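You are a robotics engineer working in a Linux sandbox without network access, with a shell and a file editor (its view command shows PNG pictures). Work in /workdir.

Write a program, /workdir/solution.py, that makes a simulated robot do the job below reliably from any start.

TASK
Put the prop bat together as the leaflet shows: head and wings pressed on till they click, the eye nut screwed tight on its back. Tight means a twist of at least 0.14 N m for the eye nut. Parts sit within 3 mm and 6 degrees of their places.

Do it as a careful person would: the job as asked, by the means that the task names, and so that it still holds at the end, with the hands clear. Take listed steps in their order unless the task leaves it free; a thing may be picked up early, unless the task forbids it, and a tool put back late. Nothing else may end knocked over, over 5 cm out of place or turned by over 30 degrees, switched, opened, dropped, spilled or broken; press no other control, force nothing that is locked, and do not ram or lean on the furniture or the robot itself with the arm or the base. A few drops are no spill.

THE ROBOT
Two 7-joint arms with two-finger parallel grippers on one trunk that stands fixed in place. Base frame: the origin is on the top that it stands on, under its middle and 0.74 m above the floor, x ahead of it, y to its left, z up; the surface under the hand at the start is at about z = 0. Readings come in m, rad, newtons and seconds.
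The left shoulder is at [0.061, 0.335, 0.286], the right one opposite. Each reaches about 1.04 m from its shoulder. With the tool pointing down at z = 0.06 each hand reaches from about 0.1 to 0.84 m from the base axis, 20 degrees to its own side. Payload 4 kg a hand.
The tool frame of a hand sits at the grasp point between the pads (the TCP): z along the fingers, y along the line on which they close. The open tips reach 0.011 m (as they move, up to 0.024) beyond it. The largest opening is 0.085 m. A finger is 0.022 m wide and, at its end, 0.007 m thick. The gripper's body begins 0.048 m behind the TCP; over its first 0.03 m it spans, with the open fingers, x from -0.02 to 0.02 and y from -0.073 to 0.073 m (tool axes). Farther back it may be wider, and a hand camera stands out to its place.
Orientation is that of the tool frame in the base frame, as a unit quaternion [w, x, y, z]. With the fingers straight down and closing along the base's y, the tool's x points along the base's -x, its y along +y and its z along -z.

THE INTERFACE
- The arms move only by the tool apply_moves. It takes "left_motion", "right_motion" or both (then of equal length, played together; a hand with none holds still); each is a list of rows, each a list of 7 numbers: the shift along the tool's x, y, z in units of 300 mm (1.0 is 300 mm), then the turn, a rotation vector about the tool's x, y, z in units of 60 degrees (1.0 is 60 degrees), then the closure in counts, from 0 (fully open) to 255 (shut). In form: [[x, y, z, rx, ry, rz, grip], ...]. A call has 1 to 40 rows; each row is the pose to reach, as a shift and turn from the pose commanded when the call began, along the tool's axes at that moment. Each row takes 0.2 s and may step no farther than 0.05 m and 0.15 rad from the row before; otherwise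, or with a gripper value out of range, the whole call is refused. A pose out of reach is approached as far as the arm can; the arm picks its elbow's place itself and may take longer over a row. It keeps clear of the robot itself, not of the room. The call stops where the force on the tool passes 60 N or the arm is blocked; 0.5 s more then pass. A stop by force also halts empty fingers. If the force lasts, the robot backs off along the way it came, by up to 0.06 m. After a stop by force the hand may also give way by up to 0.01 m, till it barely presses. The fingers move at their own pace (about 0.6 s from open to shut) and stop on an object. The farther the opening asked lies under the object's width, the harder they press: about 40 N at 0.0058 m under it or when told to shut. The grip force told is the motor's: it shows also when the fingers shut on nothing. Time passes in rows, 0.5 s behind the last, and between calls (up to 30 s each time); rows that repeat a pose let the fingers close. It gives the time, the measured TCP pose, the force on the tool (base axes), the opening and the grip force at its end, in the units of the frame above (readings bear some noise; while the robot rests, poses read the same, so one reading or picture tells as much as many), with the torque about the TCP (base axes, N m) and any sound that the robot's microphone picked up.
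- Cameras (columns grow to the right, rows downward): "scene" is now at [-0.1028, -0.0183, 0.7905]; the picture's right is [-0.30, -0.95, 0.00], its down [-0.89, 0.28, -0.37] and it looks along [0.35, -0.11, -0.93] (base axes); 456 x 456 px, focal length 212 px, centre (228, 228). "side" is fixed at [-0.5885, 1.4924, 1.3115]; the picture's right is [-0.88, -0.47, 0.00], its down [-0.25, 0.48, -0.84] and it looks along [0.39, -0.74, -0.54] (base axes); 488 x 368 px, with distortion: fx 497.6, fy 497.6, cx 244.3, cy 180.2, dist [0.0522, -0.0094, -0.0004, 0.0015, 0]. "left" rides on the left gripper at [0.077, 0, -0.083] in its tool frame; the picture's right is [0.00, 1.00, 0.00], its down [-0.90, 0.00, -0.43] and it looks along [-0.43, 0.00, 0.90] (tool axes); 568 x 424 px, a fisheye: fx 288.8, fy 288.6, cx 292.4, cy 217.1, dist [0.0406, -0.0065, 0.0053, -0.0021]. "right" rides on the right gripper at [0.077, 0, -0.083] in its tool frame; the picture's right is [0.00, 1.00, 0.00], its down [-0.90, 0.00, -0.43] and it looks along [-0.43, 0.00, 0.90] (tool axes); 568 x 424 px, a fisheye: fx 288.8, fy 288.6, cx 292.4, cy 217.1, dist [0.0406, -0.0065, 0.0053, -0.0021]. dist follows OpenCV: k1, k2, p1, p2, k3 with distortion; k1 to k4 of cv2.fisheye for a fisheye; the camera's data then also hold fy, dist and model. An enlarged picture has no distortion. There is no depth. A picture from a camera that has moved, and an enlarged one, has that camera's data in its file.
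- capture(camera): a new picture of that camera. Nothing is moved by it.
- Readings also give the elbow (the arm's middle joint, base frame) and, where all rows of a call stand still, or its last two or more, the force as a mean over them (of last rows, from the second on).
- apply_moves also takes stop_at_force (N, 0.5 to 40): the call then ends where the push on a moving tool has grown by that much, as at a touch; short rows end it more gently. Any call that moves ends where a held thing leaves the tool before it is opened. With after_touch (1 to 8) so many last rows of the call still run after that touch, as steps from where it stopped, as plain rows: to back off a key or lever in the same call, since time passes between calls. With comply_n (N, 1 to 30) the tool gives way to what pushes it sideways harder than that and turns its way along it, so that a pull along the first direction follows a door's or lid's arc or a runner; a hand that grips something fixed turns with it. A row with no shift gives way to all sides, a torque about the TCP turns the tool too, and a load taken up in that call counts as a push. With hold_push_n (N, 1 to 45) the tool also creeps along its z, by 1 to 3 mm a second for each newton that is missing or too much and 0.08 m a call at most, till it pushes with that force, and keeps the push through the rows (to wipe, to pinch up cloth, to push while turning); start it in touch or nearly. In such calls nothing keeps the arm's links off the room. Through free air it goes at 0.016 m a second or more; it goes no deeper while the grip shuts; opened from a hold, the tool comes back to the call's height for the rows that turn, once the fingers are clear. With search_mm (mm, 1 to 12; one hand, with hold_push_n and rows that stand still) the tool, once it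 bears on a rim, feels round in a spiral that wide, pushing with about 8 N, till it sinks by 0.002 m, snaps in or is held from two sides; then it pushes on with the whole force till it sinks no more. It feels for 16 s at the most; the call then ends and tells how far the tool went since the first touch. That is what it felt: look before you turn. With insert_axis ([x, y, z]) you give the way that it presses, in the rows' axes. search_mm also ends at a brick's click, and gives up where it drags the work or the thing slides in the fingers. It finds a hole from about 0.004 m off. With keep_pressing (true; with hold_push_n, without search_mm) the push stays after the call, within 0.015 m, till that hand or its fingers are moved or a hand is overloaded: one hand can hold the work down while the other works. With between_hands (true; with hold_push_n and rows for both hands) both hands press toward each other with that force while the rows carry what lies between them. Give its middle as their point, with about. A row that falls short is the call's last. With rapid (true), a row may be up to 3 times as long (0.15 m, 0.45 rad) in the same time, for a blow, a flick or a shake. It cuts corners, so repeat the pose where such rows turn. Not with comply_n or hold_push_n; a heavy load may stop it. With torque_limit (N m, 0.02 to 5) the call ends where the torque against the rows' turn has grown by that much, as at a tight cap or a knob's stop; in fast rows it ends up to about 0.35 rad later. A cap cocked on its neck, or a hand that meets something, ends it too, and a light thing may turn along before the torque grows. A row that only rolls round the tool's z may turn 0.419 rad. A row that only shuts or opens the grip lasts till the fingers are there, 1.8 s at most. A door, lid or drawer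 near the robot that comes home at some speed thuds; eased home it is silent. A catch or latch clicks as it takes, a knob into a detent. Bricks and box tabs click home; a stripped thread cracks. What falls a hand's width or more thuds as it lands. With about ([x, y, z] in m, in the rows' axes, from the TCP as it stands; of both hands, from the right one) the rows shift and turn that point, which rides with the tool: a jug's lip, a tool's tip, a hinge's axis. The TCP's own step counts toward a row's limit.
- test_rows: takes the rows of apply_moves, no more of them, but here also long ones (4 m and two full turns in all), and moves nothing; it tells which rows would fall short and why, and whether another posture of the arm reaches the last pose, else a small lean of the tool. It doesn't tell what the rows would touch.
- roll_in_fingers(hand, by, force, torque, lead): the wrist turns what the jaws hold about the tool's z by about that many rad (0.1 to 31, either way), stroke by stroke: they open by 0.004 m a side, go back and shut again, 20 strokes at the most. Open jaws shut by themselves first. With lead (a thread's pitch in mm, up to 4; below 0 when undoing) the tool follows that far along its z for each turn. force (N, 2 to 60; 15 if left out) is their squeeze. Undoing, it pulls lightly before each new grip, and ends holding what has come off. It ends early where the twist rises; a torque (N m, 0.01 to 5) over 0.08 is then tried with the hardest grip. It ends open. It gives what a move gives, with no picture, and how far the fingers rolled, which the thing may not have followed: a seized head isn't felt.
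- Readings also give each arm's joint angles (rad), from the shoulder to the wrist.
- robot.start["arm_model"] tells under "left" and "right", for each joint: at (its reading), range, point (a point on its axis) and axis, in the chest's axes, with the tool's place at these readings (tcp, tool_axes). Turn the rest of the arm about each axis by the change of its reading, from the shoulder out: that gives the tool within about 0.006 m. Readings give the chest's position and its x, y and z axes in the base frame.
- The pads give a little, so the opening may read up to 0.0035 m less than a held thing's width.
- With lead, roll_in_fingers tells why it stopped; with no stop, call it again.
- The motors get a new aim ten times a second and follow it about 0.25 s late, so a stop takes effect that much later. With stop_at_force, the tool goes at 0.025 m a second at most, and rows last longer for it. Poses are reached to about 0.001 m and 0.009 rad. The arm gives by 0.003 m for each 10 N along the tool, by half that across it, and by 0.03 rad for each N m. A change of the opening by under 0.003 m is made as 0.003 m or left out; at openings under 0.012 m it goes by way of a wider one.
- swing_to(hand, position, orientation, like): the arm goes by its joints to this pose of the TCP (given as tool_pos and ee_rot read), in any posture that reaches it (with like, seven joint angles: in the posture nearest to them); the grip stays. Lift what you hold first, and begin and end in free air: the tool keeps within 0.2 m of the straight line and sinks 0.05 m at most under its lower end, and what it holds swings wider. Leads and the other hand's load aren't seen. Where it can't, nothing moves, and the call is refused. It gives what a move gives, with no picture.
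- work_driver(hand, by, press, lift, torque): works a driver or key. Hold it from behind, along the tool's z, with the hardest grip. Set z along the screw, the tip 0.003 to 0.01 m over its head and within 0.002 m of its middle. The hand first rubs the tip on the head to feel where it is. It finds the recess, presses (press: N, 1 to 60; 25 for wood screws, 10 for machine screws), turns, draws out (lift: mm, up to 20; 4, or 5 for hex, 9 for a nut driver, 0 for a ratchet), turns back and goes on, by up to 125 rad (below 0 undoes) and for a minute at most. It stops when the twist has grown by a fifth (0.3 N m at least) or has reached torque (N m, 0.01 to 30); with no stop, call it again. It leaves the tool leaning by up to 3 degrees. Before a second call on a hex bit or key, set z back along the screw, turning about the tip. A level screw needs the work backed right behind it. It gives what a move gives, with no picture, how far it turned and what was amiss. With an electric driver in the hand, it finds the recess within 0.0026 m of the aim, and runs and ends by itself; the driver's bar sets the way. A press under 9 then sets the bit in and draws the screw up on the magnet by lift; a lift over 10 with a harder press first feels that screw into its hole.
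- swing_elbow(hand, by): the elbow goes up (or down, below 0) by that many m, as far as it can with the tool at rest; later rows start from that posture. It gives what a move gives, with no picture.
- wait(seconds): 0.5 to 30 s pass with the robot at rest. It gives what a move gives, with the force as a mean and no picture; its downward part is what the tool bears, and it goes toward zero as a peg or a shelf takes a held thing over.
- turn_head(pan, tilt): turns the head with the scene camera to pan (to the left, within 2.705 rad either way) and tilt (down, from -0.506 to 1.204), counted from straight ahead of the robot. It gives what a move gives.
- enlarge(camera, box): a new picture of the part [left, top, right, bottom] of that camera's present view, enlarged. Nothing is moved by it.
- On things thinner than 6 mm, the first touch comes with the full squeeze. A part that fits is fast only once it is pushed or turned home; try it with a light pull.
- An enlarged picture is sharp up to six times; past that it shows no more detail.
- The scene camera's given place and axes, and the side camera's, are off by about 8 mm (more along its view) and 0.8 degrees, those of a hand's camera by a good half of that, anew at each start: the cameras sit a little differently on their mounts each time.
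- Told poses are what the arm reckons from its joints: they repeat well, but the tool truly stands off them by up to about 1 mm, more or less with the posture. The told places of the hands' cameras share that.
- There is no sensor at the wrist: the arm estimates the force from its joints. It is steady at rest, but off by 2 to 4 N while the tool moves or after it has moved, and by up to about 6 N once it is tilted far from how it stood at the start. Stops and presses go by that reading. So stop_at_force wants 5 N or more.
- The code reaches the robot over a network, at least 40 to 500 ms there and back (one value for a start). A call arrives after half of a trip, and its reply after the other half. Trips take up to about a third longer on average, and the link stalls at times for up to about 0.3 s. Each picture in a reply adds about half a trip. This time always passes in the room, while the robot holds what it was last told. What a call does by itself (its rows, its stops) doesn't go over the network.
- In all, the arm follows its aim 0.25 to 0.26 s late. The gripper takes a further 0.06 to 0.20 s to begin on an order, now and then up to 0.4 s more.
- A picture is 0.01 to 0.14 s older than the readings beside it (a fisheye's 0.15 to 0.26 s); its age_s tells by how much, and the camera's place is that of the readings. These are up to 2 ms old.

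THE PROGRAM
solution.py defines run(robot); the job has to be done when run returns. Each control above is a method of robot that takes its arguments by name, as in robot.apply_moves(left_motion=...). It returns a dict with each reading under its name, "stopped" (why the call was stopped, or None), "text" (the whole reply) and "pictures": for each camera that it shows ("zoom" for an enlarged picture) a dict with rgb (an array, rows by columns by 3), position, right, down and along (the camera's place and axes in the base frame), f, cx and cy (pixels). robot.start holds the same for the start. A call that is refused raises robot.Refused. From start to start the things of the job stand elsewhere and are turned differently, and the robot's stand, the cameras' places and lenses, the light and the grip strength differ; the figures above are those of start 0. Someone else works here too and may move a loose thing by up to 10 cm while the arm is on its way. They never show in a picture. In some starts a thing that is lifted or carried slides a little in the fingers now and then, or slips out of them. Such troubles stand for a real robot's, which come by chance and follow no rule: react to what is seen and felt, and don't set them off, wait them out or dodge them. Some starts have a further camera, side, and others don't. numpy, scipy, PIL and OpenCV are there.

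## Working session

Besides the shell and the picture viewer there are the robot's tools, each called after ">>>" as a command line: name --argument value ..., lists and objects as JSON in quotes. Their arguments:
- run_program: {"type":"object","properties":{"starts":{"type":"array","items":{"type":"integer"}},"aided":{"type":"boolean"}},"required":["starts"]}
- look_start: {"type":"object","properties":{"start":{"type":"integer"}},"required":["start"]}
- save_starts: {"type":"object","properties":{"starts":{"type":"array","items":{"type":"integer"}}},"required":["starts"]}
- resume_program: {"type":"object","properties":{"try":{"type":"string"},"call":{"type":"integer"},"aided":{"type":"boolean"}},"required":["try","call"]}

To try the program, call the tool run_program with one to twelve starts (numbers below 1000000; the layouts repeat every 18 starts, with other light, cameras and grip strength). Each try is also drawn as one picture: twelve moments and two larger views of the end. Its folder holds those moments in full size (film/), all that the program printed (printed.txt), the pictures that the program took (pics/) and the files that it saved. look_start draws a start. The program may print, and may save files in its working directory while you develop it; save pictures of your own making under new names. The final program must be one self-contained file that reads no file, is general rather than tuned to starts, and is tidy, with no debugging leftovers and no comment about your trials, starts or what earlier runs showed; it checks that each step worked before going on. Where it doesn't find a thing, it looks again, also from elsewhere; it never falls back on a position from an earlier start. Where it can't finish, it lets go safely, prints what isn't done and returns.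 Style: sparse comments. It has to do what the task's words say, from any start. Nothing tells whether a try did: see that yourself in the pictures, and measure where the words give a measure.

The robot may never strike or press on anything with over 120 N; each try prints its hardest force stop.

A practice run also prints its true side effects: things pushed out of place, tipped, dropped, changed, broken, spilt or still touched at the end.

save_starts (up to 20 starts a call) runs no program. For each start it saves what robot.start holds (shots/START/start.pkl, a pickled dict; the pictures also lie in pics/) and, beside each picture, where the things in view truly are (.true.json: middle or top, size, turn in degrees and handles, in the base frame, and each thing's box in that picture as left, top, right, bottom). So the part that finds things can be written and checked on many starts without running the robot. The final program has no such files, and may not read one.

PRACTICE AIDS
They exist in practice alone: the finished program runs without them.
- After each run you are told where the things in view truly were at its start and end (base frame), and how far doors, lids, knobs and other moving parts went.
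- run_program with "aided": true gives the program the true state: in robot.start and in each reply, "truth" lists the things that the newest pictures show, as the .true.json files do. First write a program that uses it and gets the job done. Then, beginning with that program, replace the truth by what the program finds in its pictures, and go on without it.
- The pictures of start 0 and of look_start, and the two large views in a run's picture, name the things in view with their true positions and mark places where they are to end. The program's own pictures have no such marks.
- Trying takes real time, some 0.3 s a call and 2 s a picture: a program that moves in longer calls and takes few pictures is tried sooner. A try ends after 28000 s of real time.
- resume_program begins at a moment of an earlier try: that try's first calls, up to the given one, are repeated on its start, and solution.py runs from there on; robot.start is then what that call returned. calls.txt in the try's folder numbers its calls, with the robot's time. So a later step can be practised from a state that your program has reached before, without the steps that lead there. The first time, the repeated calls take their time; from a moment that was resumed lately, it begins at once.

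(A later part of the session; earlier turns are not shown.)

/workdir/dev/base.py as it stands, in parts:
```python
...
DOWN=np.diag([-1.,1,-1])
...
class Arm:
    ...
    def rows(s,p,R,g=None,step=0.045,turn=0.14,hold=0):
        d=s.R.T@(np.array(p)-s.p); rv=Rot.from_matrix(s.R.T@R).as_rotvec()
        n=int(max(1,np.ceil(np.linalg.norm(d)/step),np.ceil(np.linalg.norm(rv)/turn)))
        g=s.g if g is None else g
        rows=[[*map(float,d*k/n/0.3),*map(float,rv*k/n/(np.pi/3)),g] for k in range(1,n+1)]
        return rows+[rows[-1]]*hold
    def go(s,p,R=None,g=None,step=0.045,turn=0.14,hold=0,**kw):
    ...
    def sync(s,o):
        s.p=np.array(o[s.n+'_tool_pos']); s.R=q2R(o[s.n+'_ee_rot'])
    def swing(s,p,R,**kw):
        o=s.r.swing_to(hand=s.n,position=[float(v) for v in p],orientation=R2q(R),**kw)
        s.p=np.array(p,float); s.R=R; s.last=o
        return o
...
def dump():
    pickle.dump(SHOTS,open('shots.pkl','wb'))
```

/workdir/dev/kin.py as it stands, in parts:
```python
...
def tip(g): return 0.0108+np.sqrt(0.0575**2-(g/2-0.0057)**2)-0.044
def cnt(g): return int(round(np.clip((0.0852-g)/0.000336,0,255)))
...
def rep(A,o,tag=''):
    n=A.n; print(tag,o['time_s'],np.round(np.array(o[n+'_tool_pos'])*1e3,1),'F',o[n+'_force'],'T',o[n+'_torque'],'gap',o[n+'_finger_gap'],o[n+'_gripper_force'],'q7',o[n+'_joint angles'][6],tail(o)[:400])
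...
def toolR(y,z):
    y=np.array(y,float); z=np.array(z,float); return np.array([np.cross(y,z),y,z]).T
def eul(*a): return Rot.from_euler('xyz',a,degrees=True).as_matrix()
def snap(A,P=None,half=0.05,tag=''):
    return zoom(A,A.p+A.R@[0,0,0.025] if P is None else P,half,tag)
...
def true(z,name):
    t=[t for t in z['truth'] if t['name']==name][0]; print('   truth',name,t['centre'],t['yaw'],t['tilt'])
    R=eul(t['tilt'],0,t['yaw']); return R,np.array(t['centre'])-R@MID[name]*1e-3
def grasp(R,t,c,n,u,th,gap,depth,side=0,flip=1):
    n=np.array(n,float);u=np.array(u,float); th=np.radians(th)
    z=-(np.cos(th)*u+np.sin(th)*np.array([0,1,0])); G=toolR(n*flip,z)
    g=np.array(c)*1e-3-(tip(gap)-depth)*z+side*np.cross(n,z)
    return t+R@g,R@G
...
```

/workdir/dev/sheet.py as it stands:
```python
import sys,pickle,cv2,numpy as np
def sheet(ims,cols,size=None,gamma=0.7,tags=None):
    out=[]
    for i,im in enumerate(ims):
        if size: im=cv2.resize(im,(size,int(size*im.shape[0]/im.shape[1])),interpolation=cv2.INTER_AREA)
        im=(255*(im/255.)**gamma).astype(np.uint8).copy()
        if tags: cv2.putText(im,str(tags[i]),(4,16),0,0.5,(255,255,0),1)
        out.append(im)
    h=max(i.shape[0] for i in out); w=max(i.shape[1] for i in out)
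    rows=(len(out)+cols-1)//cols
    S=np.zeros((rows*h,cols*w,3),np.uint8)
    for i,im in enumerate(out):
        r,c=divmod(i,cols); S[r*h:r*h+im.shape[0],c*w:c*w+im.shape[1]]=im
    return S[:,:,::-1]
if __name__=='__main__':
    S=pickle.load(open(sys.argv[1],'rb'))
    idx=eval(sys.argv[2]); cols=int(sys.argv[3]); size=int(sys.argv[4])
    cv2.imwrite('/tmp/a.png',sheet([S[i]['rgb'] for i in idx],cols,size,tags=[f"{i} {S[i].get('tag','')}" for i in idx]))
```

```bash
cd /workdir; head -9 runs/008_start1/printed.txt | cut -c1-200; python3 dev/sheet.py runs/008_start1/shots.pkl "[1,2,4,5,6,8,9,10]" 4 380
cat > dev/e6.py <<'E'
def run(robot):
    global START; START=robot.start
    A=Arm(robot,'right'); L=Arm(robot,'left')
    o=L.go([0.35,0.5,0.4],DOWN)
    A.go([0.33,-0.2,0.3]); z=snap(A,np.array([0.42,-0.12,0]),0.1); R,t=true(z,'eye nut')
    N=[1,0,0]; U=[0,0,1]; C=[0,0,21.5]
    def low(p,G,g): return min((p+G@[x,y,tip(g)])[2] for x in(-.011,.011) for y in (-g/2,g/2))
    for flip in (1,):
        p,G=grasp(R,t,C,N,U,56,0.029,0.0032,side=0.008,flip=flip); print(low(p,G,0.029),G)
    swing(A,p+[0,0,0.2],G); A.go(p+[0,0,0.04],g=cnt(0.040),hold=2); R,t=true(snap(A,t,0.06,'pre'),'eye nut')
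    p,G=grasp(R,t,C,N,U,56,0.029,0.0032,side=0.008,flip=flip)
    rep(A,A.go(p+[0,0,0.002],G,step=0.02,hold=1),'down'); rep(A,A.go(p,hold=1),'down'); print(p); rep(A,A.go(A.p,g=255),'shut'); true(snap(A,tag='shut'),'eye nut')
    A.go(A.p+[0,0,0.05]); true(snap(A,tag='up'),'eye nut')
    R2=eul(0,0,-150); t2=np.array([0.27,-0.03,0]); p,G=grasp(R2,t2,C,N,U,56,0.029,0.0032,side=0.008,flip=flip)
    A.go(A.p+[0,0,0.05]); A.go(p+[0,0,0.08],G); A.go(p+[0,0,0.005],hold=1); true(snap(A,tag='upright'),'eye nut')
    rep(A,A.go(p-[0,0,0.005],step=0.002,stop_at_force=5),'place'); print(p)
    A.go(A.p,g=cnt(0.045)); A.go(A.p+[0,0,0.05],hold=2); R,t=true(snap(A,t2,0.06,'placed'),'eye nut')
    R=eul(0,0,-150); G=toolR([0,-1,0],[0,0,-1]); g=np.array([0,0,0.011+tip(0.006)]); p=t+R@g
    A.go(A.p+[0,0,0.03]); A.go(p+[0,0,0.06],R@G,g=cnt(0.025)); rep(A,A.go(p,step=0.02,hold=1),'down');  rep(A,A.go(A.p,g=255),'shut'); true(snap(A,tag='shut'),'eye nut')
    A.go(A.p+[0,0,0.12]); z=snap(A,np.array([0.272,0.119,0.04]),0.1); Rb,tb=true(z,'bat body'); true(z,'eye nut')
    ts=tb+Rb@[-0.012,0,0.077]; p=ts+g
    A.go(p+[0,0,0.05]); rep(A,A.go(p+[0,0,0.010],hold=3),'hover'); z=snap(A,None,0.07,'hover'); true(z,'eye nut'); true(z,'bat body'); print(p,ts)
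    for k in range(8):
        o=A.go(p+[0,0,0.007-0.0015*k],hold=1); rep(A,o,f'cmd {7-1.5*k}')
        if o['right_force'][2]>5: break
    z=snap(A,None,0.07,'on'); true(z,'eye nut'); true(z,'bat body')
    dump()
E
cat dev/base.py dev/kin.py dev/e6.py > solution.py
```

```text
   truth bat head [0.348, -0.105, 0.016] 25.0 71
swing [ 0.22  0.44  0.    1.76 -0.53  1.34 -0.9 ] 0.0
   truth bat head [0.348, -0.105, 0.016] 25.0 71
down 19.5 [ 353.3 -108.8   28.2] F [-0.6, 1.5, -0.7] T [-0.03, 0.07, 0.01] gap 0.0522 0.0 q7 -0.607 
shut 20.8 [ 353.5 -108.8   28.3] F [-0.5, 1.4, -0.8] T [-0.01, 0.09, 0.01] gap 0.0374 28.9 q7 -0.607 
   truth bat head [0.348, -0.105, 0.016] 25.0 71
   truth bat head [0.348, -0.105, 0.067] 25.0 71
   truth bat head [0.324, -0.098, 0.03] 22.0 1
STOP stopped in row 5 (right hand): the force on the tool changed by as much as was asked; the commanded pose now lies on the row's line, as far along as the tool got
```

View /tmp/a.png

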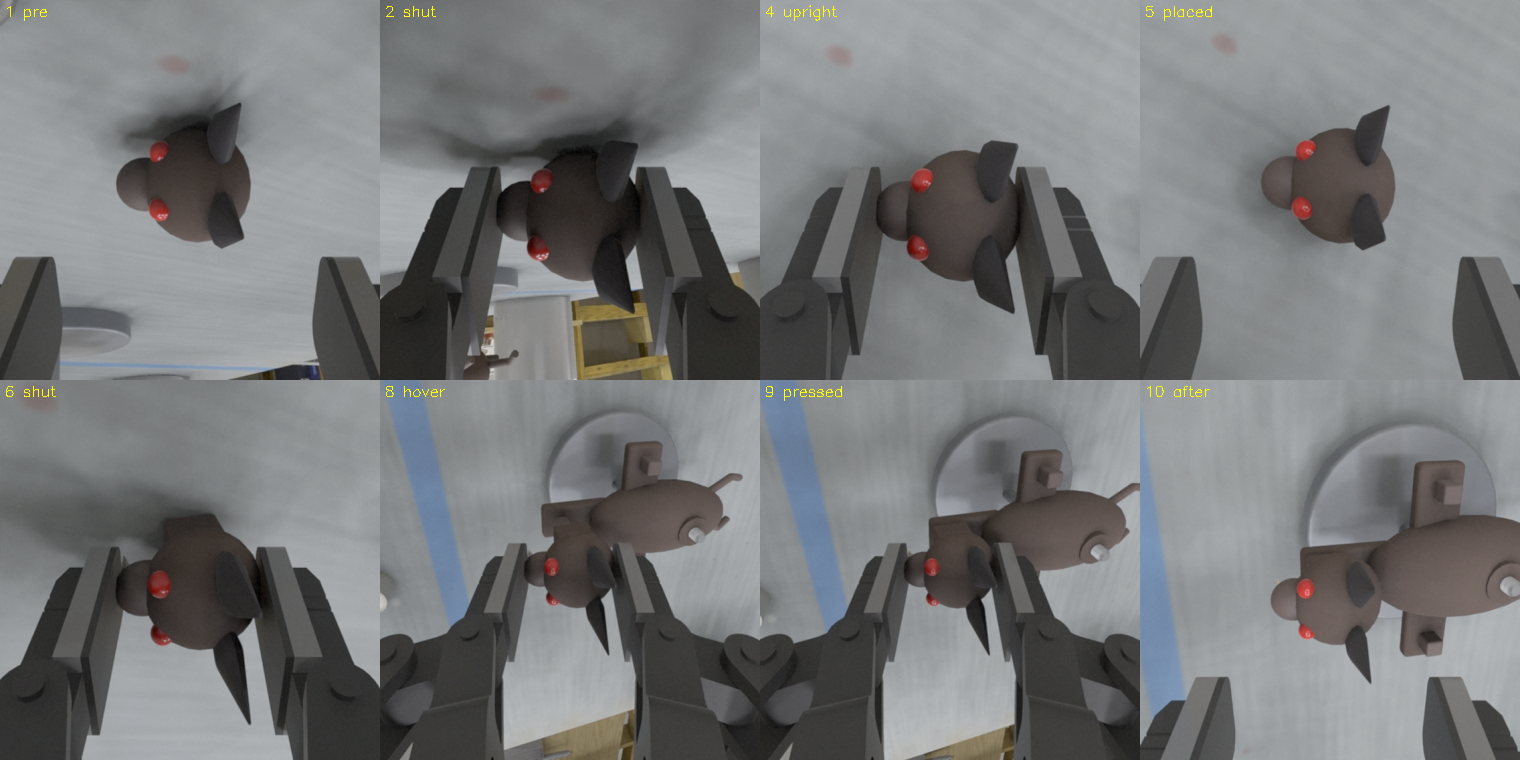

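>>> run_program --starts '[1]' --aided true

```text
start 1: the program ran to its end; ended at 61 s after 37 calls; force stops 0; side effects: bat eye is still touched; picture: runs/009_start1/film.png
truly, at the start (base frame, m): bat body middle [0.272, 0.119, 0.042], turned 90.0 degrees; bat head middle [0.348, -0.105, 0.016], turned 25.0 degrees; left bat wing middle [0.191, -0.168, 0.008], turned 129.0 degrees; right bat wing middle [0.361, -0.257, 0.008], turned 91.0 degrees; eye nut middle [0.425, -0.127, 0.006], turned -87.0 degrees; bat leaflet middle [0.605, 0.06, 0.133], turned -89.0 degrees; small headstone middle [0.33, 0.315, 0.044], turned -90.0 degrees
truly, at the end (base frame, m): bat body middle [0.272, 0.119, 0.042], turned 90.0 degrees; bat head middle [0.348, -0.105, 0.016], turned 25.0 degrees; left bat wing middle [0.191, -0.168, 0.008], turned 129.0 degrees; right bat wing middle [0.361, -0.257, 0.008], turned 91.0 degrees; eye nut middle [0.272, 0.109, 0.101], turned -150.0 degrees; finial middle [0.267, 0.287, 0.024], turned 90.0 degrees; finial middle [0.211, 0.287, 0.024], turned 90.0 degrees; small headstone middle [0.33, 0.315, 0.044], turned -90.0 degrees; finial middle [0.267, 0.345, 0.024], turned 90.0 degrees; finial middle [0.211, 0.345, 0.024], turned 90.0 degrees; bat leaflet middle [0.605, 0.06, 0.133], turned -89.0 degrees; tall picket middle [0.278, 0.697, 0.089], turned -90.0 degrees; fence cross rail middle [0.33, 0.52, 0.006], turned -90.0 degrees; short picket middle [0.222, 0.697, 0.074], turned -90.0 degrees; tall picket middle [0.278, 0.753, 0.089], turned -90.0 degrees; fence leaflet middle [0.613, 0.52, 0.133], turned -90.0 degrees
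05233596  0.71835397]
 [ 0.03635561 -0.99862953  0.03764734]
 [ 0.7193398   0.         -0.69465837]]
swing [ 0.97  0.14  0.    2.42  1.54  0.61 -2.27] 0.0
   truth eye nut [0.425, -0.127, 0.006] -87.0 102
down 25.7 [ 412.8 -127.3   27.1] F [-0.6, -1.4, -2.9] T [0.06, -0.38, 0.14] gap 0.0403 0.1 q7 -2.653 
down 26.8 [ 412.7 -127.9   25.2] F [-1.2, -2.1, -2.1] T [0.1, -0.39, 0.17] gap 0.0403 0.0 q7 -2.669 
[ 0.41265552 -0.12764695  0.02525535]
shut 27.9 [ 412.5 -127.6   25.2] F [-1.5, -1.8, -2.0] T [0.02, -0.4, 0.09] gap 0.0289 28.6 q7 -2.676 
   truth eye nut [0.426, -0.127, 0.006] -87.0 102
   truth eye nut [0.427, -0.126, 0.056] -87.0 102
   truth eye nut [0.27, -0.031, 0.022] -148.0 0
STOP stopped in row 5 (right hand): the force on the tool changed by as much as was asked; the commanded pose now lies on the row's line, as far along as the tool got
place 37.8 [280.8 -48.   27.7] F [-2.6, 0.3, -0.7] T [-0.01, -0.15, -0.11] gap 0.0289 29.0 q7 -2.311 stopped in row 5 (right hand): the force on the tool changed by as much as was asked; the commanded pose now lies on the row's line, as far along as the tool got
[ 0.28070233 -0.04853698  0.02628788]
   truth eye nut [0.27, -0.03, 0.018] -148.0 0
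down 47.0 [270.  -30.7  34.1] F [0.2, 1.4, -0.1] T [-0.2, 0.05, 0.12] gap 0.0255 0.0 q7 -2.779 
shut 48.4 [269.9 -30.7  34.3] F [0.1, 1.5, 0.2] T [-0.19, 0.04, 0.12] gap 0.0059 28.3 q7 -2.779 
   truth eye nut [0.27, -0.031, 0.019] -150.0 0
   truth bat body [0.272, 0.119, 0.042] 90.0 0
   truth eye nut [0.27, -0.03, 0.139] -150.0 0
hover 53.3 [272.2 108.3 123. ] F [-0.6, 0.2, -0.9] T [-0.04, -0.07, 0.02] gap 0.0059 27.8 q7 -3.007 
   truth eye nut [0.272, 0.108, 0.107] -150.0 0
   truth bat body [0.272, 0.119, 0.042] 90.0 0
[0.272      0.1086     0.11263657] [0.272  0.1086 0.0774]
cmd 7.0 54.8 [272.1 108.3 119.3] F [-0.4, 0.2, -1.0] T [-0.07, 0.03, 0.03] gap 0.0059 28.3 q7 -3.004 
cmd 5.5 55.9 [271.9 108.5 118.1] F [-0.2, 2.3, -1.4] T [-0.02, 0.04, 0.05] gap 0.0059 27.8 q7 -3.002 
cmd 4.0 57.0 [272.3 108.6 116.9] F [0.5, 2.3, -1.0] T [-0.13, 0.04, 0.04] gap 0.0059 28.5 q7 -3.002 
cmd 2.5 58.2 [272.3 108.5 116.9] F [0.0, 2.7, 3.2] T [-0.18, 0.05, 0.06] gap 0.0059 28.4 q7 -3.002 
cmd 1.0 59.3 [272.3 108.5 116.8] F [-0.5, 2.0, 5.0] T [-0.15, 0.02, 0.05] gap 0.0059 28.5 q7 -3.0 
cmd -0.5 60.4 [272.3 108.5 116.8] F [-1.4, 0.9, 9.2] T [-0.16, -0.01, 0.04] gap 0.0059 28.1 q7 -3.0 
   truth eye nut [0.272, 0.109, 0.101] -150.0 0
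   truth bat body [0.272, 0.119, 0.042] 90.0 0
```

```bash
cd /workdir; tail -3 runs/009_start1/calls.txt
cat > dev/e7.py <<'E'
def run(robot):
    A=Arm(robot,'right'); A.g=255
    def roll(a,g=255,dz=0,step=0.4,**kw):
        n=int(np.ceil(abs(a)/step)); rows=[[0,0,dz*k/n/0.3,0,0,a*k/n/(np.pi/3),g] for k in range(1,n+1)]
        o=robot.apply_moves(right_motion=rows,**kw); A.sync(o); return o
    def see(tag=''):
        z=snap(A,None,0.07,tag); true(z,'eye nut'); true(z,'bat body')
    def grip(g): A.g=g; return robot.apply_moves(right_motion=[[0,0,0,0,0,0,g]])
    rep(A,roll(-5.0,hold_push_n=5),'back'); see()
    for k in range(12):
        o=roll(np.pi,hold_push_n=8,torque_limit=0.3); rep(A,o,f'fwd {k}'); see()
        if o['stopped']: break
        grip(cnt(0.04)); roll(-np.pi,cnt(0.04)); rep(A,grip(255),'regrip')
    rep(A,robot.wait(seconds=0.5),'wait')
    dump()
E
cat dev/base.py dev/kin.py dev/e7.py > solution.py
```

```text
35 59.3 s apply_moves
36 60.4 s apply_moves
37 60.6 s enlarge
```

>>> resume_program --try "009_start1" --call 36 --aided true

```text
start 1: the program ran to its end; ended at 196 s after 50 calls; force stops 0; side effects: bat body is still touched; bat eye is still touched; picture: runs/010_start1/film.png
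truly, at the start (base frame, m): bat body middle [0.272, 0.119, 0.042], turned 90.0 degrees; bat head middle [0.348, -0.105, 0.016], turned 25.0 degrees; left bat wing middle [0.191, -0.168, 0.008], turned 129.0 degrees; right bat wing middle [0.361, -0.257, 0.008], turned 91.0 degrees; eye nut middle [0.425, -0.127, 0.006], turned -87.0 degrees; bat leaflet middle [0.605, 0.06, 0.133], turned -89.0 degrees; small headstone middle [0.33, 0.315, 0.044], turned -90.0 degrees
truly, at the end (base frame, m): bat body middle [0.28, 0.112, 0.042], turned 10.0 degrees; bat head middle [0.348, -0.105, 0.016], turned 25.0 degrees; left bat wing middle [0.191, -0.168, 0.008], turned 129.0 degrees; right bat wing middle [0.361, -0.257, 0.008], turned 91.0 degrees; eye nut middle [0.27, 0.11, 0.096], turned -122.0 degrees; finial middle [0.267, 0.287, 0.024], turned 90.0 degrees; finial middle [0.211, 0.287, 0.024], turned 90.0 degrees; small headstone middle [0.33, 0.315, 0.044], turned -90.0 degrees; finial middle [0.267, 0.345, 0.024], turned 90.0 degrees; finial middle [0.211, 0.345, 0.024], turned 90.0 degrees; bat leaflet middle [0.605, 0.06, 0.133], turned -89.0 degrees; tall picket middle [0.278, 0.697, 0.089], turned -90.0 degrees; fence cross rail middle [0.33, 0.52, 0.006], turned -90.0 degrees; short picket middle [0.222, 0.697, 0.074], turned -90.0 degrees; tall picket middle [0.278, 0.753, 0.089], turned -90.0 degrees; fence leaflet middle [0.613, 0.52, 0.133], turned -90.0 degrees
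0.05, -0.18, 0.09] gap 0.0166 29.3 q7 0.461 
fwd 2 98.1 [270.1 109.9 109. ] F [-4.5, 0.4, 6.7] T [-0.15, -0.26, 0.0] gap 0.0166 28.8 q7 -2.159 
   truth eye nut [0.271, 0.109, 0.1] -42.0 0
   truth bat body [0.281, 0.111, 0.042] 12.0 0
regrip 104.9 [272.1 108.1 104.9] F [-1.8, -0.1, 2.4] T [-0.05, -0.03, 0.1] gap 0.0166 29.2 q7 0.365 
fwd 3 110.4 [270.2 109.8 104.2] F [-4.0, -0.8, 7.3] T [0.2, 0.03, 0.07] gap 0.0166 28.8 q7 -2.334 
   truth eye nut [0.271, 0.109, 0.099] 139.0 0
   truth bat body [0.281, 0.111, 0.042] 12.0 0
regrip 117.2 [272.2 107.9 100.3] F [-0.1, 1.7, -1.4] T [-0.09, -0.23, -0.08] gap 0.0166 29.1 q7 0.391 
fwd 4 127.3 [271.3 108.9 100.6] F [-0.2, 0.5, 7.6] T [-0.12, 0.27, -0.07] gap 0.0155 28.8 q7 -2.264 
   truth eye nut [0.271, 0.109, 0.099] -20.0 0
   truth bat body [0.281, 0.111, 0.042] 12.0 0
regrip 134.2 [271.8 108.  100.5] F [0.5, -1.5, 7.4] T [-0.05, -0.01, -0.03] gap 0.0155 28.1 q7 0.374 
fwd 5 140.8 [269.8 110.1 100.7] F [-3.3, 0.2, 8.7] T [-0.11, 0.03, 0.0] gap 0.0155 28.9 q7 -2.293 
   truth eye nut [0.271, 0.109, 0.098] 160.0 0
   truth bat body [0.281, 0.111, 0.042] 12.0 0
regrip 147.8 [271.6 108.6 100.4] F [0.0, 0.2, 5.8] T [-0.27, 0.0, 0.04] gap 0.0155 29.3 q7 0.4 
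fwd 6 153.2 [270.  110.3 100.8] F [-4.2, 0.0, 7.3] T [-0.16, -0.37, 0.15] gap 0.0155 29.0 q7 -2.262 
   truth eye nut [0.271, 0.109, 0.098] -19.0 0
   truth bat body [0.281, 0.111, 0.042] 11.0 0
regrip 160.1 [272.  108.  100.1] F [-0.5, -1.4, 9.3] T [-0.05, -0.03, 0.09] gap 0.0155 28.3 q7 0.403 
fwd 7 166.7 [269.4 110.7 100.8] F [-3.0, 1.0, 8.9] T [0.1, -0.02, 0.25] gap 0.0155 28.9 q7 -2.248 
   truth eye nut [0.27, 0.109, 0.097] 160.0 0
   truth bat body [0.28, 0.111, 0.042] 11.0 0
regrip 173.6 [271.4 108.8 100.3] F [-1.2, 0.0, 6.5] T [-0.18, 0.01, -0.07] gap 0.0155 28.8 q7 0.363 
fwd 8 181.3 [268.9 111.5 100.6] F [-4.2, 2.3, 7.0] T [-0.16, 0.0, -0.05] gap 0.0155 28.9 q7 -2.34 
   truth eye nut [0.27, 0.11, 0.097] -20.0 0
   truth bat body [0.28, 0.112, 0.042] 10.0 0
regrip 188.6 [271.7 108.7 100.2] F [-1.1, -0.6, 6.4] T [-0.07, -0.12, -0.16] gap 0.0155 28.7 q7 0.391 
fwd 9 194.6 [268.3 109.1 100.6] F [0.7, 1.9, 0.8] T [-0.17, 0.07, 0.11] gap 0.0155 28.9 q7 -1.155 stopped in row 5 (right hand): the torque grew by the amount asked; the commanded pose is now the measured one
   truth eye nut [0.27, 0.11, 0.096] -122.0 0
   truth bat body [0.28, 0.112, 0.042] 10.0 0
wait 196.2 [268.3 109.1 100.6] F [0.6, 1.9, 0.5] T [-0.17, 0.06, 0.13] gap 0.0155 28.8 q7 -1.155
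```

```bash
cd /workdir; head -12 runs/010_start1/printed.txt | cut -c1-260; python3 dev/sheet.py runs/010_start1/shots.pkl "[0,1,2,3,5,10]" 3 380
```

```text
back 68.5 [270.9 108.6 116.5] F [-0.1, -0.9, 4.6] T [-0.1, 0.17, -0.29] gap 0.0059 28.4 q7 1.117 
   truth eye nut [0.271, 0.108, 0.101] 135.0 0
   truth bat body [0.281, 0.111, 0.042] 12.0 0
fwd 0 74.3 [271.3 108.3 115.8] F [-2.2, -0.6, 7.7] T [-0.09, -0.1, -0.04] gap 0.0059 27.9 q7 -1.492 
   truth eye nut [0.271, 0.108, 0.101] -43.0 0
   truth bat body [0.281, 0.111, 0.042] 12.0 0
regrip 80.8 [271.1 108.7 115.1] F [-1.4, -0.4, 2.3] T [0.03, -0.17, 0.12] gap 0.0059 28.0 q7 0.532 
fwd 1 86.3 [270.7 109.  114.6] F [-2.9, -0.9, 8.3] T [-0.34, 0.07, -0.13] gap 0.0059 28.1 q7 -2.049 
   truth eye nut [0.271, 0.109, 0.1] 137.0 0
   truth bat body [0.281, 0.111, 0.042] 12.0 0
regrip 92.6 [272.2 108.  109.5] F [-0.3, 1.3, -0.3] T [-0.05, -0.18, 0.09] gap 0.0166 29.3 q7 0.461 
fwd 2 98.1 [270.1 109.9 109. ] F [-4.5, 0.4, 6.7] T [-0.15, -0.26, 0.0] gap 0.0166 28.8 q7 -2.159 
```

View /tmp/a.png

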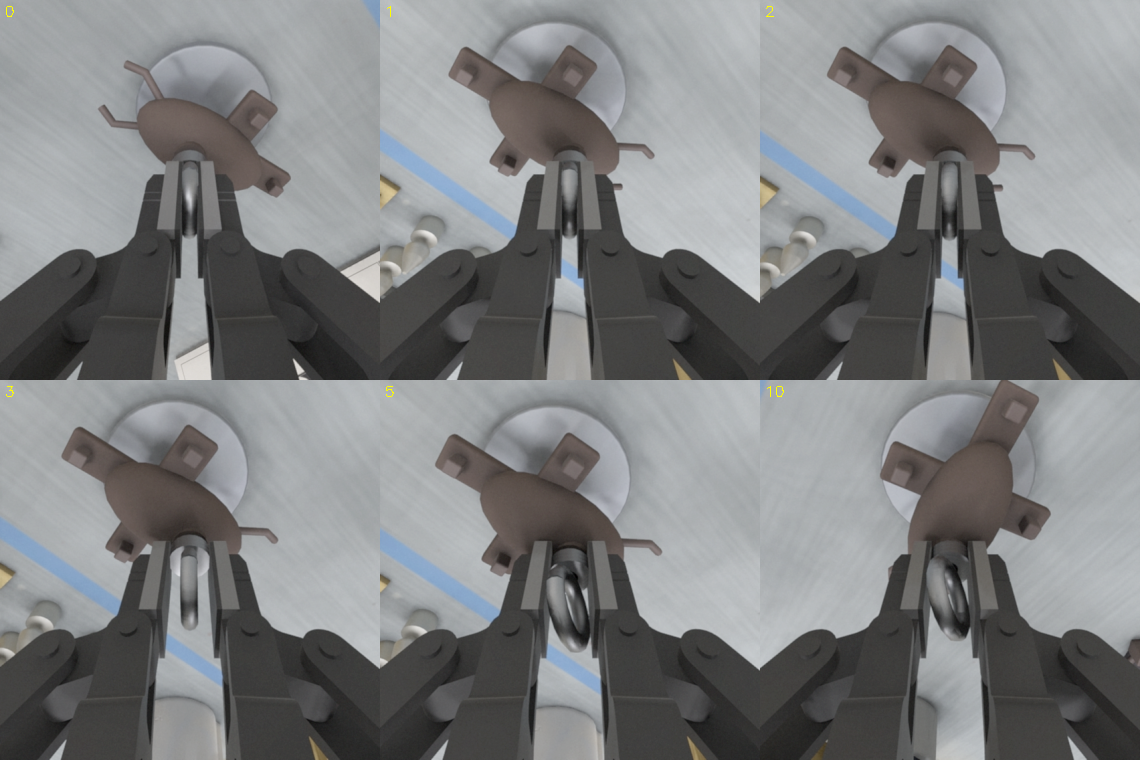

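```bash
cd /workdir; cat > dev/e7.py <<'E'
def run(robot):
    A=Arm(robot,'right'); A.g=255
    def roll(a,g=255,dz=0,step=0.4,hold=0,**kw):
        n=max(1,int(np.ceil(abs(a)/step))); rows=[[0,0,dz*k/n/0.3,0,0,a*k/n/(np.pi/3),g] for k in range(1,n+1)]
        o=robot.apply_moves(right_motion=rows+rows[-1:]*hold,**kw); A.sync(o); return o
    def see(tag=''):
        z=snap(A,None,0.07,tag); t={t['name']:t for t in z['truth']}; print('     ',[(t[k]['centre'],t[k]['yaw'],t[k]['tilt']) for k in ('eye nut','bat body')])
    def grip(g): A.g=g; return robot.apply_moves(right_motion=[[0,0,0,0,0,0,g]])
    rep(A,roll(0,dz=-0.003,hold=1),'ease'); see()
    for k in range(5): rep(A,roll(-1.1),'back'); see()
    for k in range(4): rep(A,roll(np.pi/4,dz=0.000125),'fwd'); see()
    rep(A,roll(0,dz=-0.002,hold=1),'ease'); see()
    for k in range(8):
        grip(cnt(0.04)); roll(-np.pi,cnt(0.04)); rep(A,grip(255),'regrip')
        o=roll(np.pi,dz=0.0005,torque_limit=0.3); rep(A,o,f'fwd {k}'); see()
        if o['stopped']: break
    dump()
E
cat dev/base.py dev/kin.py dev/e7.py > solution.py
```

```text
(no output)
```

>>> resume_program --try "009_start1" --call 36 --aided true

```text
start 1: the program ran to its end; ended at 151 s after 62 calls; force stops 0; side effects: bat eye is still touched; picture: runs/011_start1/film.png
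truly, at the start (base frame, m): bat body middle [0.272, 0.119, 0.042], turned 90.0 degrees; bat head middle [0.348, -0.105, 0.016], turned 25.0 degrees; left bat wing middle [0.191, -0.168, 0.008], turned 129.0 degrees; right bat wing middle [0.361, -0.257, 0.008], turned 91.0 degrees; eye nut middle [0.425, -0.127, 0.006], turned -87.0 degrees; bat leaflet middle [0.605, 0.06, 0.133], turned -89.0 degrees; small headstone middle [0.33, 0.315, 0.044], turned -90.0 degrees
truly, at the end (base frame, m): bat body middle [0.279, 0.111, 0.042], turned 17.0 degrees; bat head middle [0.348, -0.105, 0.016], turned 25.0 degrees; left bat wing middle [0.191, -0.168, 0.008], turned 129.0 degrees; right bat wing middle [0.361, -0.257, 0.008], turned 91.0 degrees; eye nut middle [0.269, 0.108, 0.097], turned -15.0 degrees; finial middle [0.267, 0.287, 0.024], turned 90.0 degrees; finial middle [0.211, 0.287, 0.024], turned 90.0 degrees; small headstone middle [0.33, 0.315, 0.044], turned -90.0 degrees; finial middle [0.267, 0.345, 0.024], turned 90.0 degrees; finial middle [0.211, 0.345, 0.024], turned 90.0 degrees; bat leaflet middle [0.605, 0.06, 0.133], turned -89.0 degrees; tall picket middle [0.278, 0.697, 0.089], turned -90.0 degrees; fence cross rail middle [0.33, 0.52, 0.006], turned -90.0 degrees; short picket middle [0.222, 0.697, 0.074], turned -90.0 degrees; tall picket middle [0.278, 0.753, 0.089], turned -90.0 degrees; fence leaflet middle [0.613, 0.52, 0.133], turned -90.0 degrees
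] gap 0.0059 28.0 q7 -0.942 
      [([0.271, 0.108, 0.101], -15.0, 0), ([0.279, 0.114, 0.042], 40.0, 0)]
ease 79.4 [271.1 107.9 116. ] F [-3.7, -0.5, 0.5] T [-0.14, -0.14, 0.01] gap 0.0059 27.9 q7 -0.942 
      [([0.271, 0.108, 0.101], -15.0, 0), ([0.279, 0.114, 0.042], 41.0, 0)]
regrip 85.3 [272.1 108.  116.2] F [0.3, 0.5, 0.0] T [-0.18, 0.05, 0.0] gap 0.0059 27.7 q7 1.052 
fwd 0 88.3 [270.6 109.3 116.1] F [-2.3, 0.7, -1.8] T [-0.02, -0.13, -0.04] gap 0.0059 27.8 q7 -0.614 
      [([0.272, 0.109, 0.1], 165.0, 0), ([0.28, 0.115, 0.042], 38.0, 0)]
regrip 93.9 [272.  107.9 116. ] F [-1.1, 0.3, -2.2] T [-0.06, -0.3, -0.04] gap 0.0059 28.0 q7 1.051 
fwd 1 96.8 [270.4 109.4 115.6] F [-2.9, 2.4, 0.1] T [-0.02, -0.17, -0.08] gap 0.0059 28.7 q7 -0.607 
      [([0.271, 0.109, 0.1], -14.0, 0), ([0.28, 0.115, 0.042], 33.0, 0)]
regrip 102.6 [272.3 108.8 115.6] F [-0.4, 2.5, -0.6] T [-0.08, -0.23, 0.08] gap 0.0059 28.2 q7 1.054 
fwd 2 105.7 [271.  109.2 115.2] F [-2.3, 1.0, -1.1] T [-0.21, 0.09, 0.0] gap 0.0059 27.9 q7 -0.611 
      [([0.272, 0.109, 0.099], 165.0, 0), ([0.281, 0.114, 0.042], 31.0, 0)]
regrip 111.6 [272.3 108.7 115. ] F [0.0, 1.5, -1.1] T [0.36, -0.07, 0.03] gap 0.0059 28.2 q7 1.051 
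fwd 3 114.4 [269.5 108.8 114.4] F [-4.5, 0.0, -1.0] T [-0.11, -0.04, 0.14] gap 0.0059 27.8 q7 -0.611 
      [([0.27, 0.109, 0.099], -15.0, 0), ([0.279, 0.114, 0.042], 29.0, 0)]
regrip 120.4 [271.5 108.7 114.4] F [-0.3, 1.9, 0.5] T [-0.01, -0.23, 0.06] gap 0.0059 28.2 q7 1.051 
fwd 4 123.2 [271.1 109.9 114. ] F [-1.9, 1.5, -1.1] T [0.0, -0.13, -0.07] gap 0.0059 28.8 q7 -0.616 
      [([0.273, 0.109, 0.098], 165.0, 0), ([0.282, 0.114, 0.042], 24.0, 0)]
regrip 129.1 [272.  108.7 113.8] F [0.8, 1.9, -0.9] T [-0.07, 0.06, -0.01] gap 0.0059 28.7 q7 1.051 
fwd 5 132.4 [269.4 108.2 113.5] F [-2.8, -2.2, -1.5] T [0.23, -0.05, -0.03] gap 0.0059 27.7 q7 -0.614 
      [([0.269, 0.108, 0.098], -15.0, 0), ([0.278, 0.112, 0.042], 22.0, 0)]
regrip 138.3 [271.6 107.8 113.6] F [-0.4, -1.8, -0.3] T [-0.19, 0.16, -0.1] gap 0.0059 28.1 q7 1.049 
fwd 6 141.7 [271.2 109.1 113.1] F [-2.1, 2.0, -1.5] T [-0.14, 0.0, -0.08] gap 0.0059 28.1 q7 -0.614 
      [([0.274, 0.108, 0.097], 165.0, 0), ([0.284, 0.111, 0.042], 16.0, 0)]
regrip 147.7 [272.  109.2 113.1] F [0.7, 3.6, -1.5] T [-0.17, -0.09, 0.11] gap 0.0059 28.2 q7 1.049 
fwd 7 150.6 [271.1 107.2 112.8] F [-1.7, -0.9, 0.1] T [-0.12, -0.11, -0.07] gap 0.0059 28.2 q7 -0.607 
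      [([0.269, 0.108, 0.097], -15.0, 0), ([0.279, 0.111, 0.042], 17.0, 0)]
```

```bash
cd /workdir; head -24 runs/011_start1/printed.txt | cut -c1-200
```

```text
ease 61.5 [272.3 108.6 117.2] F [-0.4, 2.3, 3.1] T [-0.11, -0.04, 0.05] gap 0.0059 28.5 q7 -3.0 
      [([0.272, 0.109, 0.101], -150.0, 0), ([0.272, 0.119, 0.042], 90.0, 0)]
back 63.4 [271.4 108.3 116.7] F [-0.2, -0.8, 3.9] T [0.23, -0.04, -0.55] gap 0.0059 28.3 q7 -2.429 
      [([0.271, 0.108, 0.101], -88.0, 0), ([0.262, 0.114, 0.042], 148.0, 0)]
back 65.3 [270.9 108.3 116.7] F [-2.0, 0.1, 3.0] T [-0.06, 0.14, -0.35] gap 0.0059 27.6 q7 -1.902 
      [([0.271, 0.108, 0.101], -25.0, 0), ([0.262, 0.103, 0.042], -148.0, 0)]
back 67.2 [270.8 107.9 116.7] F [-1.1, 0.8, 2.3] T [-0.3, 0.01, -0.31] gap 0.0059 27.6 q7 -1.138 
      [([0.271, 0.108, 0.101], 38.0, 0), ([0.272, 0.097, 0.042], -85.0, 0)]
back 69.2 [272.  108.4 116.8] F [1.0, 1.4, 2.3] T [0.06, -0.06, -0.22] gap 0.0059 27.8 q7 -0.209 
      [([0.272, 0.108, 0.101], 101.0, 0), ([0.281, 0.104, 0.042], -22.0, 0)]
back 71.4 [271.1 107.6 116.5] F [-0.9, -0.8, 3.1] T [0.03, -0.28, -0.19] gap 0.0059 28.1 q7 0.819 
      [([0.271, 0.107, 0.101], 164.0, 0), ([0.279, 0.114, 0.042], 41.0, 0)]
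fwd 73.0 [271.1 107.6 116.4] F [-1.3, -2.2, 4.5] T [0.09, 0.0, -0.05] gap 0.0059 28.2 q7 0.271 
      [([0.271, 0.107, 0.101], 120.0, 0), ([0.279, 0.114, 0.042], 41.0, 0)]
fwd 74.7 [271.1 107.6 116.3] F [-1.9, -2.1, 2.8] T [-0.13, 0.05, 0.02] gap 0.0059 28.1 q7 -0.147 
      [([0.271, 0.107, 0.101], 75.0, 0), ([0.279, 0.114, 0.042], 41.0, 0)]
fwd 76.4 [271.1 107.5 116.1] F [-3.2, -3.9, 4.1] T [0.22, -0.06, 0.09] gap 0.0059 27.7 q7 -0.545 
      [([0.271, 0.107, 0.101], 30.0, 0), ([0.279, 0.114, 0.042], 41.0, 0)]
fwd 78.0 [271.  107.9 116. ] F [-3.4, -2.7, 3.2] T [-0.11, -0.06, -0.04] gap 0.0059 28.0 q7 -0.942 
      [([0.271, 0.108, 0.101], -15.0, 0), ([0.279, 0.114, 0.042], 40.0, 0)]
ease 79.4 [271.1 107.9 116. ] F [-3.7, -0.5, 0.5] T [-0.14, -0.14, 0.01] gap 0.0059 27.9 q7 -0.942 
      [([0.271, 0.108, 0.101], -15.0, 0), ([0.279, 0.114, 0.042], 41.0, 0)]
regrip 85.3 [272.1 108.  116.2] F [0.3, 0.5, 0.0] T [-0.18, 0.05, 0.0] gap 0.0059 27.7 q7 1.052 
fwd 0 88.3 [270.6 109.3 116.1] F [-2.3, 0.7, -1.8] T [-0.02, -0.13, -0.04] gap 0.0059 27.8 q7 -0.614 
```

```bash
cd /workdir; tail -3 runs/011_start1/calls.txt; cat > dev/e7.py <<'E'
def run(robot):
    A=Arm(robot,'right'); A.g=255
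    def roll(a,g=255,dz=0,step=0.4,hold=0,**kw):
        n=max(1,int(np.ceil(abs(a)/step))); rows=[[0,0,dz*k/n/0.3,0,0,a*k/n/(np.pi/3),g] for k in range(1,n+1)]
        o=robot.apply_moves(right_motion=rows+rows[-1:]*hold,**kw); A.sync(o); return o
    def see(tag=''):
        z=snap(A,None,0.07,tag); t={t['name']:t for t in z['truth']}; print('     ',[(t[k]['centre'],t[k]['yaw'],t[k]['tilt']) for k in ('eye nut','bat body')],'rel',(t['eye nut']['yaw']-t['bat body']['yaw']+180)%360-180, 'tool',round(np.degrees(np.arctan2(-A.R[1,0],-A.R[0,0])),1))
    def grip(g): A.g=g; return robot.apply_moves(right_motion=[[0,0,0,0,0,0,g]])
    grip(cnt(0.04)); roll(-np.pi,cnt(0.04)); rep(A,grip(255),'regrip')
    rep(A,roll(np.pi,dz=0.0005),'fwd');see()
    grip(cnt(0.04)); roll(-np.pi,cnt(0.04)); rep(A,grip(255),'regrip')
    for k in range(12):
        rep(A,roll(0.2,step=0.05,hold=3),f'fwd {k}'); see()
    rep(A,grip(cnt(0.04)),'open'); see()
    dump()
E
cat dev/base.py dev/kin.py dev/e7.py > solution.py
```

```text
96 147.7 s apply_moves
97 150.6 s apply_moves
98 150.8 s enlarge
```

>>> resume_program --try "011_start1" --call 97 --aided true

```text
start 1: the program ran to its end; ended at 196 s after 34 calls; force stops 0; side effects: none; picture: runs/012_start1/film.png
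truly, at the start (base frame, m): bat body middle [0.272, 0.119, 0.042], turned 90.0 degrees; bat head middle [0.348, -0.105, 0.016], turned 25.0 degrees; left bat wing middle [0.191, -0.168, 0.008], turned 129.0 degrees; right bat wing middle [0.361, -0.257, 0.008], turned 91.0 degrees; eye nut middle [0.425, -0.127, 0.006], turned -87.0 degrees; bat leaflet middle [0.605, 0.06, 0.133], turned -89.0 degrees; small headstone middle [0.33, 0.315, 0.044], turned -90.0 degrees
truly, at the end (base frame, m): bat body middle [0.281, 0.11, 0.042], turned 7.0 degrees; bat head middle [0.348, -0.105, 0.016], turned 25.0 degrees; left bat wing middle [0.191, -0.168, 0.008], turned 129.0 degrees; right bat wing middle [0.361, -0.257, 0.008], turned 91.0 degrees; eye nut middle [0.271, 0.108, 0.096], turned 28.0 degrees; finial middle [0.267, 0.287, 0.024], turned 90.0 degrees; finial middle [0.211, 0.287, 0.024], turned 90.0 degrees; small headstone middle [0.33, 0.315, 0.044], turned -90.0 degrees; finial middle [0.267, 0.345, 0.024], turned 90.0 degrees; finial middle [0.211, 0.345, 0.024], turned 90.0 degrees; bat leaflet middle [0.605, 0.06, 0.133], turned -89.0 degrees; tall picket middle [0.278, 0.697, 0.089], turned -90.0 degrees; fence cross rail middle [0.33, 0.52, 0.006], turned -90.0 degrees; short picket middle [0.222, 0.697, 0.074], turned -90.0 degrees; tall picket middle [0.278, 0.753, 0.089], turned -90.0 degrees; fence leaflet middle [0.613, 0.52, 0.133], turned -90.0 degrees
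] F [1.3, 1.1, -0.9] T [0.29, -0.06, 0.25] gap 0.0059 27.8 q7 0.876 
      [([0.272, 0.109, 0.096], 154.0, 0), ([0.282, 0.111, 0.042], 11.0, 0)] rel 143.0 tool -26.2
fwd 1 169.8 [272.  108.9 112. ] F [0.4, 2.1, -0.4] T [0.13, -0.14, 0.28] gap 0.0059 28.5 q7 0.707 
      [([0.272, 0.109, 0.096], 143.0, 0), ([0.282, 0.11, 0.042], 11.0, 0)] rel 132.0 tool -37.6
fwd 2 172.3 [272.1 109.  111.9] F [0.4, 1.9, -1.9] T [0.18, -0.11, 0.11] gap 0.0059 27.6 q7 0.539 
      [([0.272, 0.109, 0.096], 131.0, 0), ([0.282, 0.11, 0.042], 11.0, 0)] rel 120.0 tool -49.0
fwd 3 174.8 [272.2 108.7 111.9] F [0.4, 3.1, -0.5] T [0.0, -0.1, -0.02] gap 0.0059 28.0 q7 0.354 
      [([0.272, 0.108, 0.096], 119.0, 0), ([0.282, 0.11, 0.042], 10.0, 0)] rel 109.0 tool -60.8
fwd 4 177.2 [272.3 108.6 111.9] F [-0.1, 2.7, -2.5] T [0.2, -0.26, 0.14] gap 0.0059 27.7 q7 0.195 
      [([0.272, 0.108, 0.096], 108.0, 0), ([0.282, 0.11, 0.042], 10.0, 0)] rel 98.0 tool -72.0
fwd 5 179.6 [272.3 108.6 111.8] F [0.1, 2.2, -1.8] T [0.11, -0.21, 0.1] gap 0.0059 28.5 q7 0.028 
      [([0.272, 0.108, 0.096], 97.0, 0), ([0.282, 0.11, 0.042], 10.0, 0)] rel 87.0 tool -83.4
fwd 6 182.0 [272.3 107.9 111.8] F [0.2, 1.1, -0.6] T [-0.17, -0.09, -0.02] gap 0.0059 28.0 q7 -0.138 
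      [([0.272, 0.107, 0.096], 85.0, 0), ([0.282, 0.109, 0.042], 10.0, 0)] rel 75.0 tool -94.9
fwd 7 184.4 [272.3 108.  111.7] F [1.2, 0.4, -1.2] T [-0.04, 0.13, 0.06] gap 0.0059 28.0 q7 -0.314 
      [([0.272, 0.107, 0.096], 74.0, 0), ([0.282, 0.109, 0.042], 10.0, 0)] rel 64.0 tool -106.6
fwd 8 186.8 [272.3 107.9 111.7] F [2.9, 0.2, 0.3] T [-0.1, -0.04, 0.16] gap 0.0059 28.0 q7 -0.48 
      [([0.272, 0.107, 0.096], 62.0, 0), ([0.282, 0.109, 0.042], 10.0, 0)] rel 52.0 tool -118.0
fwd 9 189.3 [272.3 107.9 111.7] F [2.0, -1.2, 0.9] T [0.02, -0.07, 0.1] gap 0.0059 28.4 q7 -0.644 
      [([0.272, 0.107, 0.096], 51.0, 0), ([0.282, 0.109, 0.042], 10.0, 0)] rel 41.0 tool -129.4
fwd 10 191.7 [271.  108.2 111.5] F [-3.2, 0.8, 0.0] T [-0.02, 0.0, -0.01] gap 0.0059 28.6 q7 -0.806 
      [([0.27, 0.108, 0.096], 39.0, 0), ([0.28, 0.109, 0.042], 7.0, 0)] rel 32.0 tool -140.8
fwd 11 194.2 [271.5 108.5 111.6] F [-2.6, 1.7, -0.8] T [0.06, -0.06, -0.06] gap 0.0059 28.0 q7 -0.97 
      [([0.271, 0.108, 0.096], 28.0, 0), ([0.281, 0.11, 0.042], 7.0, 0)] rel 21.0 tool -152.1
open 195.9 [271.8 107.9 112. ] F [-0.1, 0.7, -0.7] T [0.01, -0.06, -0.04] gap 0.04 0.1 q7 -0.977 
      [([0.271, 0.108, 0.096], 28.0, 0), ([0.281, 0.11, 0.042], 7.0, 0)] rel 21.0 tool -152.1
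```

```bash
cd /workdir; head -14 runs/012_start1/printed.txt | cut -c1-200;  cat runs/012_start1/calls.txt | tail -34 | head -12
```

```text
regrip 156.5 [271.6 107.3 113.3] F [-0.8, -2.4, -1.0] T [0.01, -0.01, -0.07] gap 0.0059 28.0 q7 1.044 
fwd 159.3 [270.8 110.  112.8] F [-2.8, 0.6, -1.2] T [0.04, -0.02, 0.04] gap 0.0059 28.3 q7 -0.611 
      [([0.273, 0.11, 0.096], 166.0, 0), ([0.283, 0.112, 0.042], 11.0, 0)] rel 155.0 tool 165.3
regrip 165.3 [272. 109. 112.] F [-0.5, 1.9, -1.9] T [0.24, -0.19, 0.11] gap 0.0059 27.6 q7 1.051 
fwd 0 167.4 [272. 109. 112.] F [1.3, 1.1, -0.9] T [0.29, -0.06, 0.25] gap 0.0059 27.8 q7 0.876 
      [([0.272, 0.109, 0.096], 154.0, 0), ([0.282, 0.111, 0.042], 11.0, 0)] rel 143.0 tool -26.2
fwd 1 169.8 [272.  108.9 112. ] F [0.4, 2.1, -0.4] T [0.13, -0.14, 0.28] gap 0.0059 28.5 q7 0.707 
      [([0.272, 0.109, 0.096], 143.0, 0), ([0.282, 0.11, 0.042], 11.0, 0)] rel 132.0 tool -37.6
fwd 2 172.3 [272.1 109.  111.9] F [0.4, 1.9, -1.9] T [0.18, -0.11, 0.11] gap 0.0059 27.6 q7 0.539 
      [([0.272, 0.109, 0.096], 131.0, 0), ([0.282, 0.11, 0.042], 11.0, 0)] rel 120.0 tool -49.0
fwd 3 174.8 [272.2 108.7 111.9] F [0.4, 3.1, -0.5] T [0.0, -0.1, -0.02] gap 0.0059 28.0 q7 0.354 
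      [([0.272, 0.108, 0.096], 119.0, 0), ([0.282, 0.11, 0.042], 10.0, 0)] rel 109.0 tool -60.8
fwd 4 177.2 [272.3 108.6 111.9] F [-0.1, 2.7, -2.5] T [0.2, -0.26, 0.14] gap 0.0059 27.7 q7 0.195 
      [([0.272, 0.108, 0.096], 108.0, 0), ([0.282, 0.11, 0.042], 10.0, 0)] rel 98.0 tool -72.0
98 151.9 s apply_moves
99 155.1 s apply_moves
100 156.5 s apply_moves
101 159.3 s apply_moves
102 159.5 s enlarge
103 161.0 s apply_moves
104 164.0 s apply_moves
105 165.3 s apply_moves
106 167.4 s apply_moves
107 167.6 s enlarge
108 169.8 s apply_moves
109 170.0 s enlarge
```

```bash
cd /workdir; tail -3 runs/012_start1/calls.txt; python3 - <<'E'
s=open('/workdir/dev/e7.py').read()
a=s.index("    grip(cnt(0.04)); roll(-np.pi")
s=s[:a]+'''    A.g=cnt(0.04); roll(-np.pi,cnt(0.04)); rep(A,grip(255),'regrip')
    for k in range(16):
        rep(A,roll(0.3,step=0.1,hold=3),f'fwd {k}'); see()
    rep(A,grip(cnt(0.04)),'open'); see()
    dump()
'''
open('/workdir/dev/e7.py','w').write(s)
E
cat dev/base.py dev/kin.py dev/e7.py > solution.py
```

```text
129 194.5 s enlarge
130 195.9 s apply_moves
131 196.1 s enlarge
```

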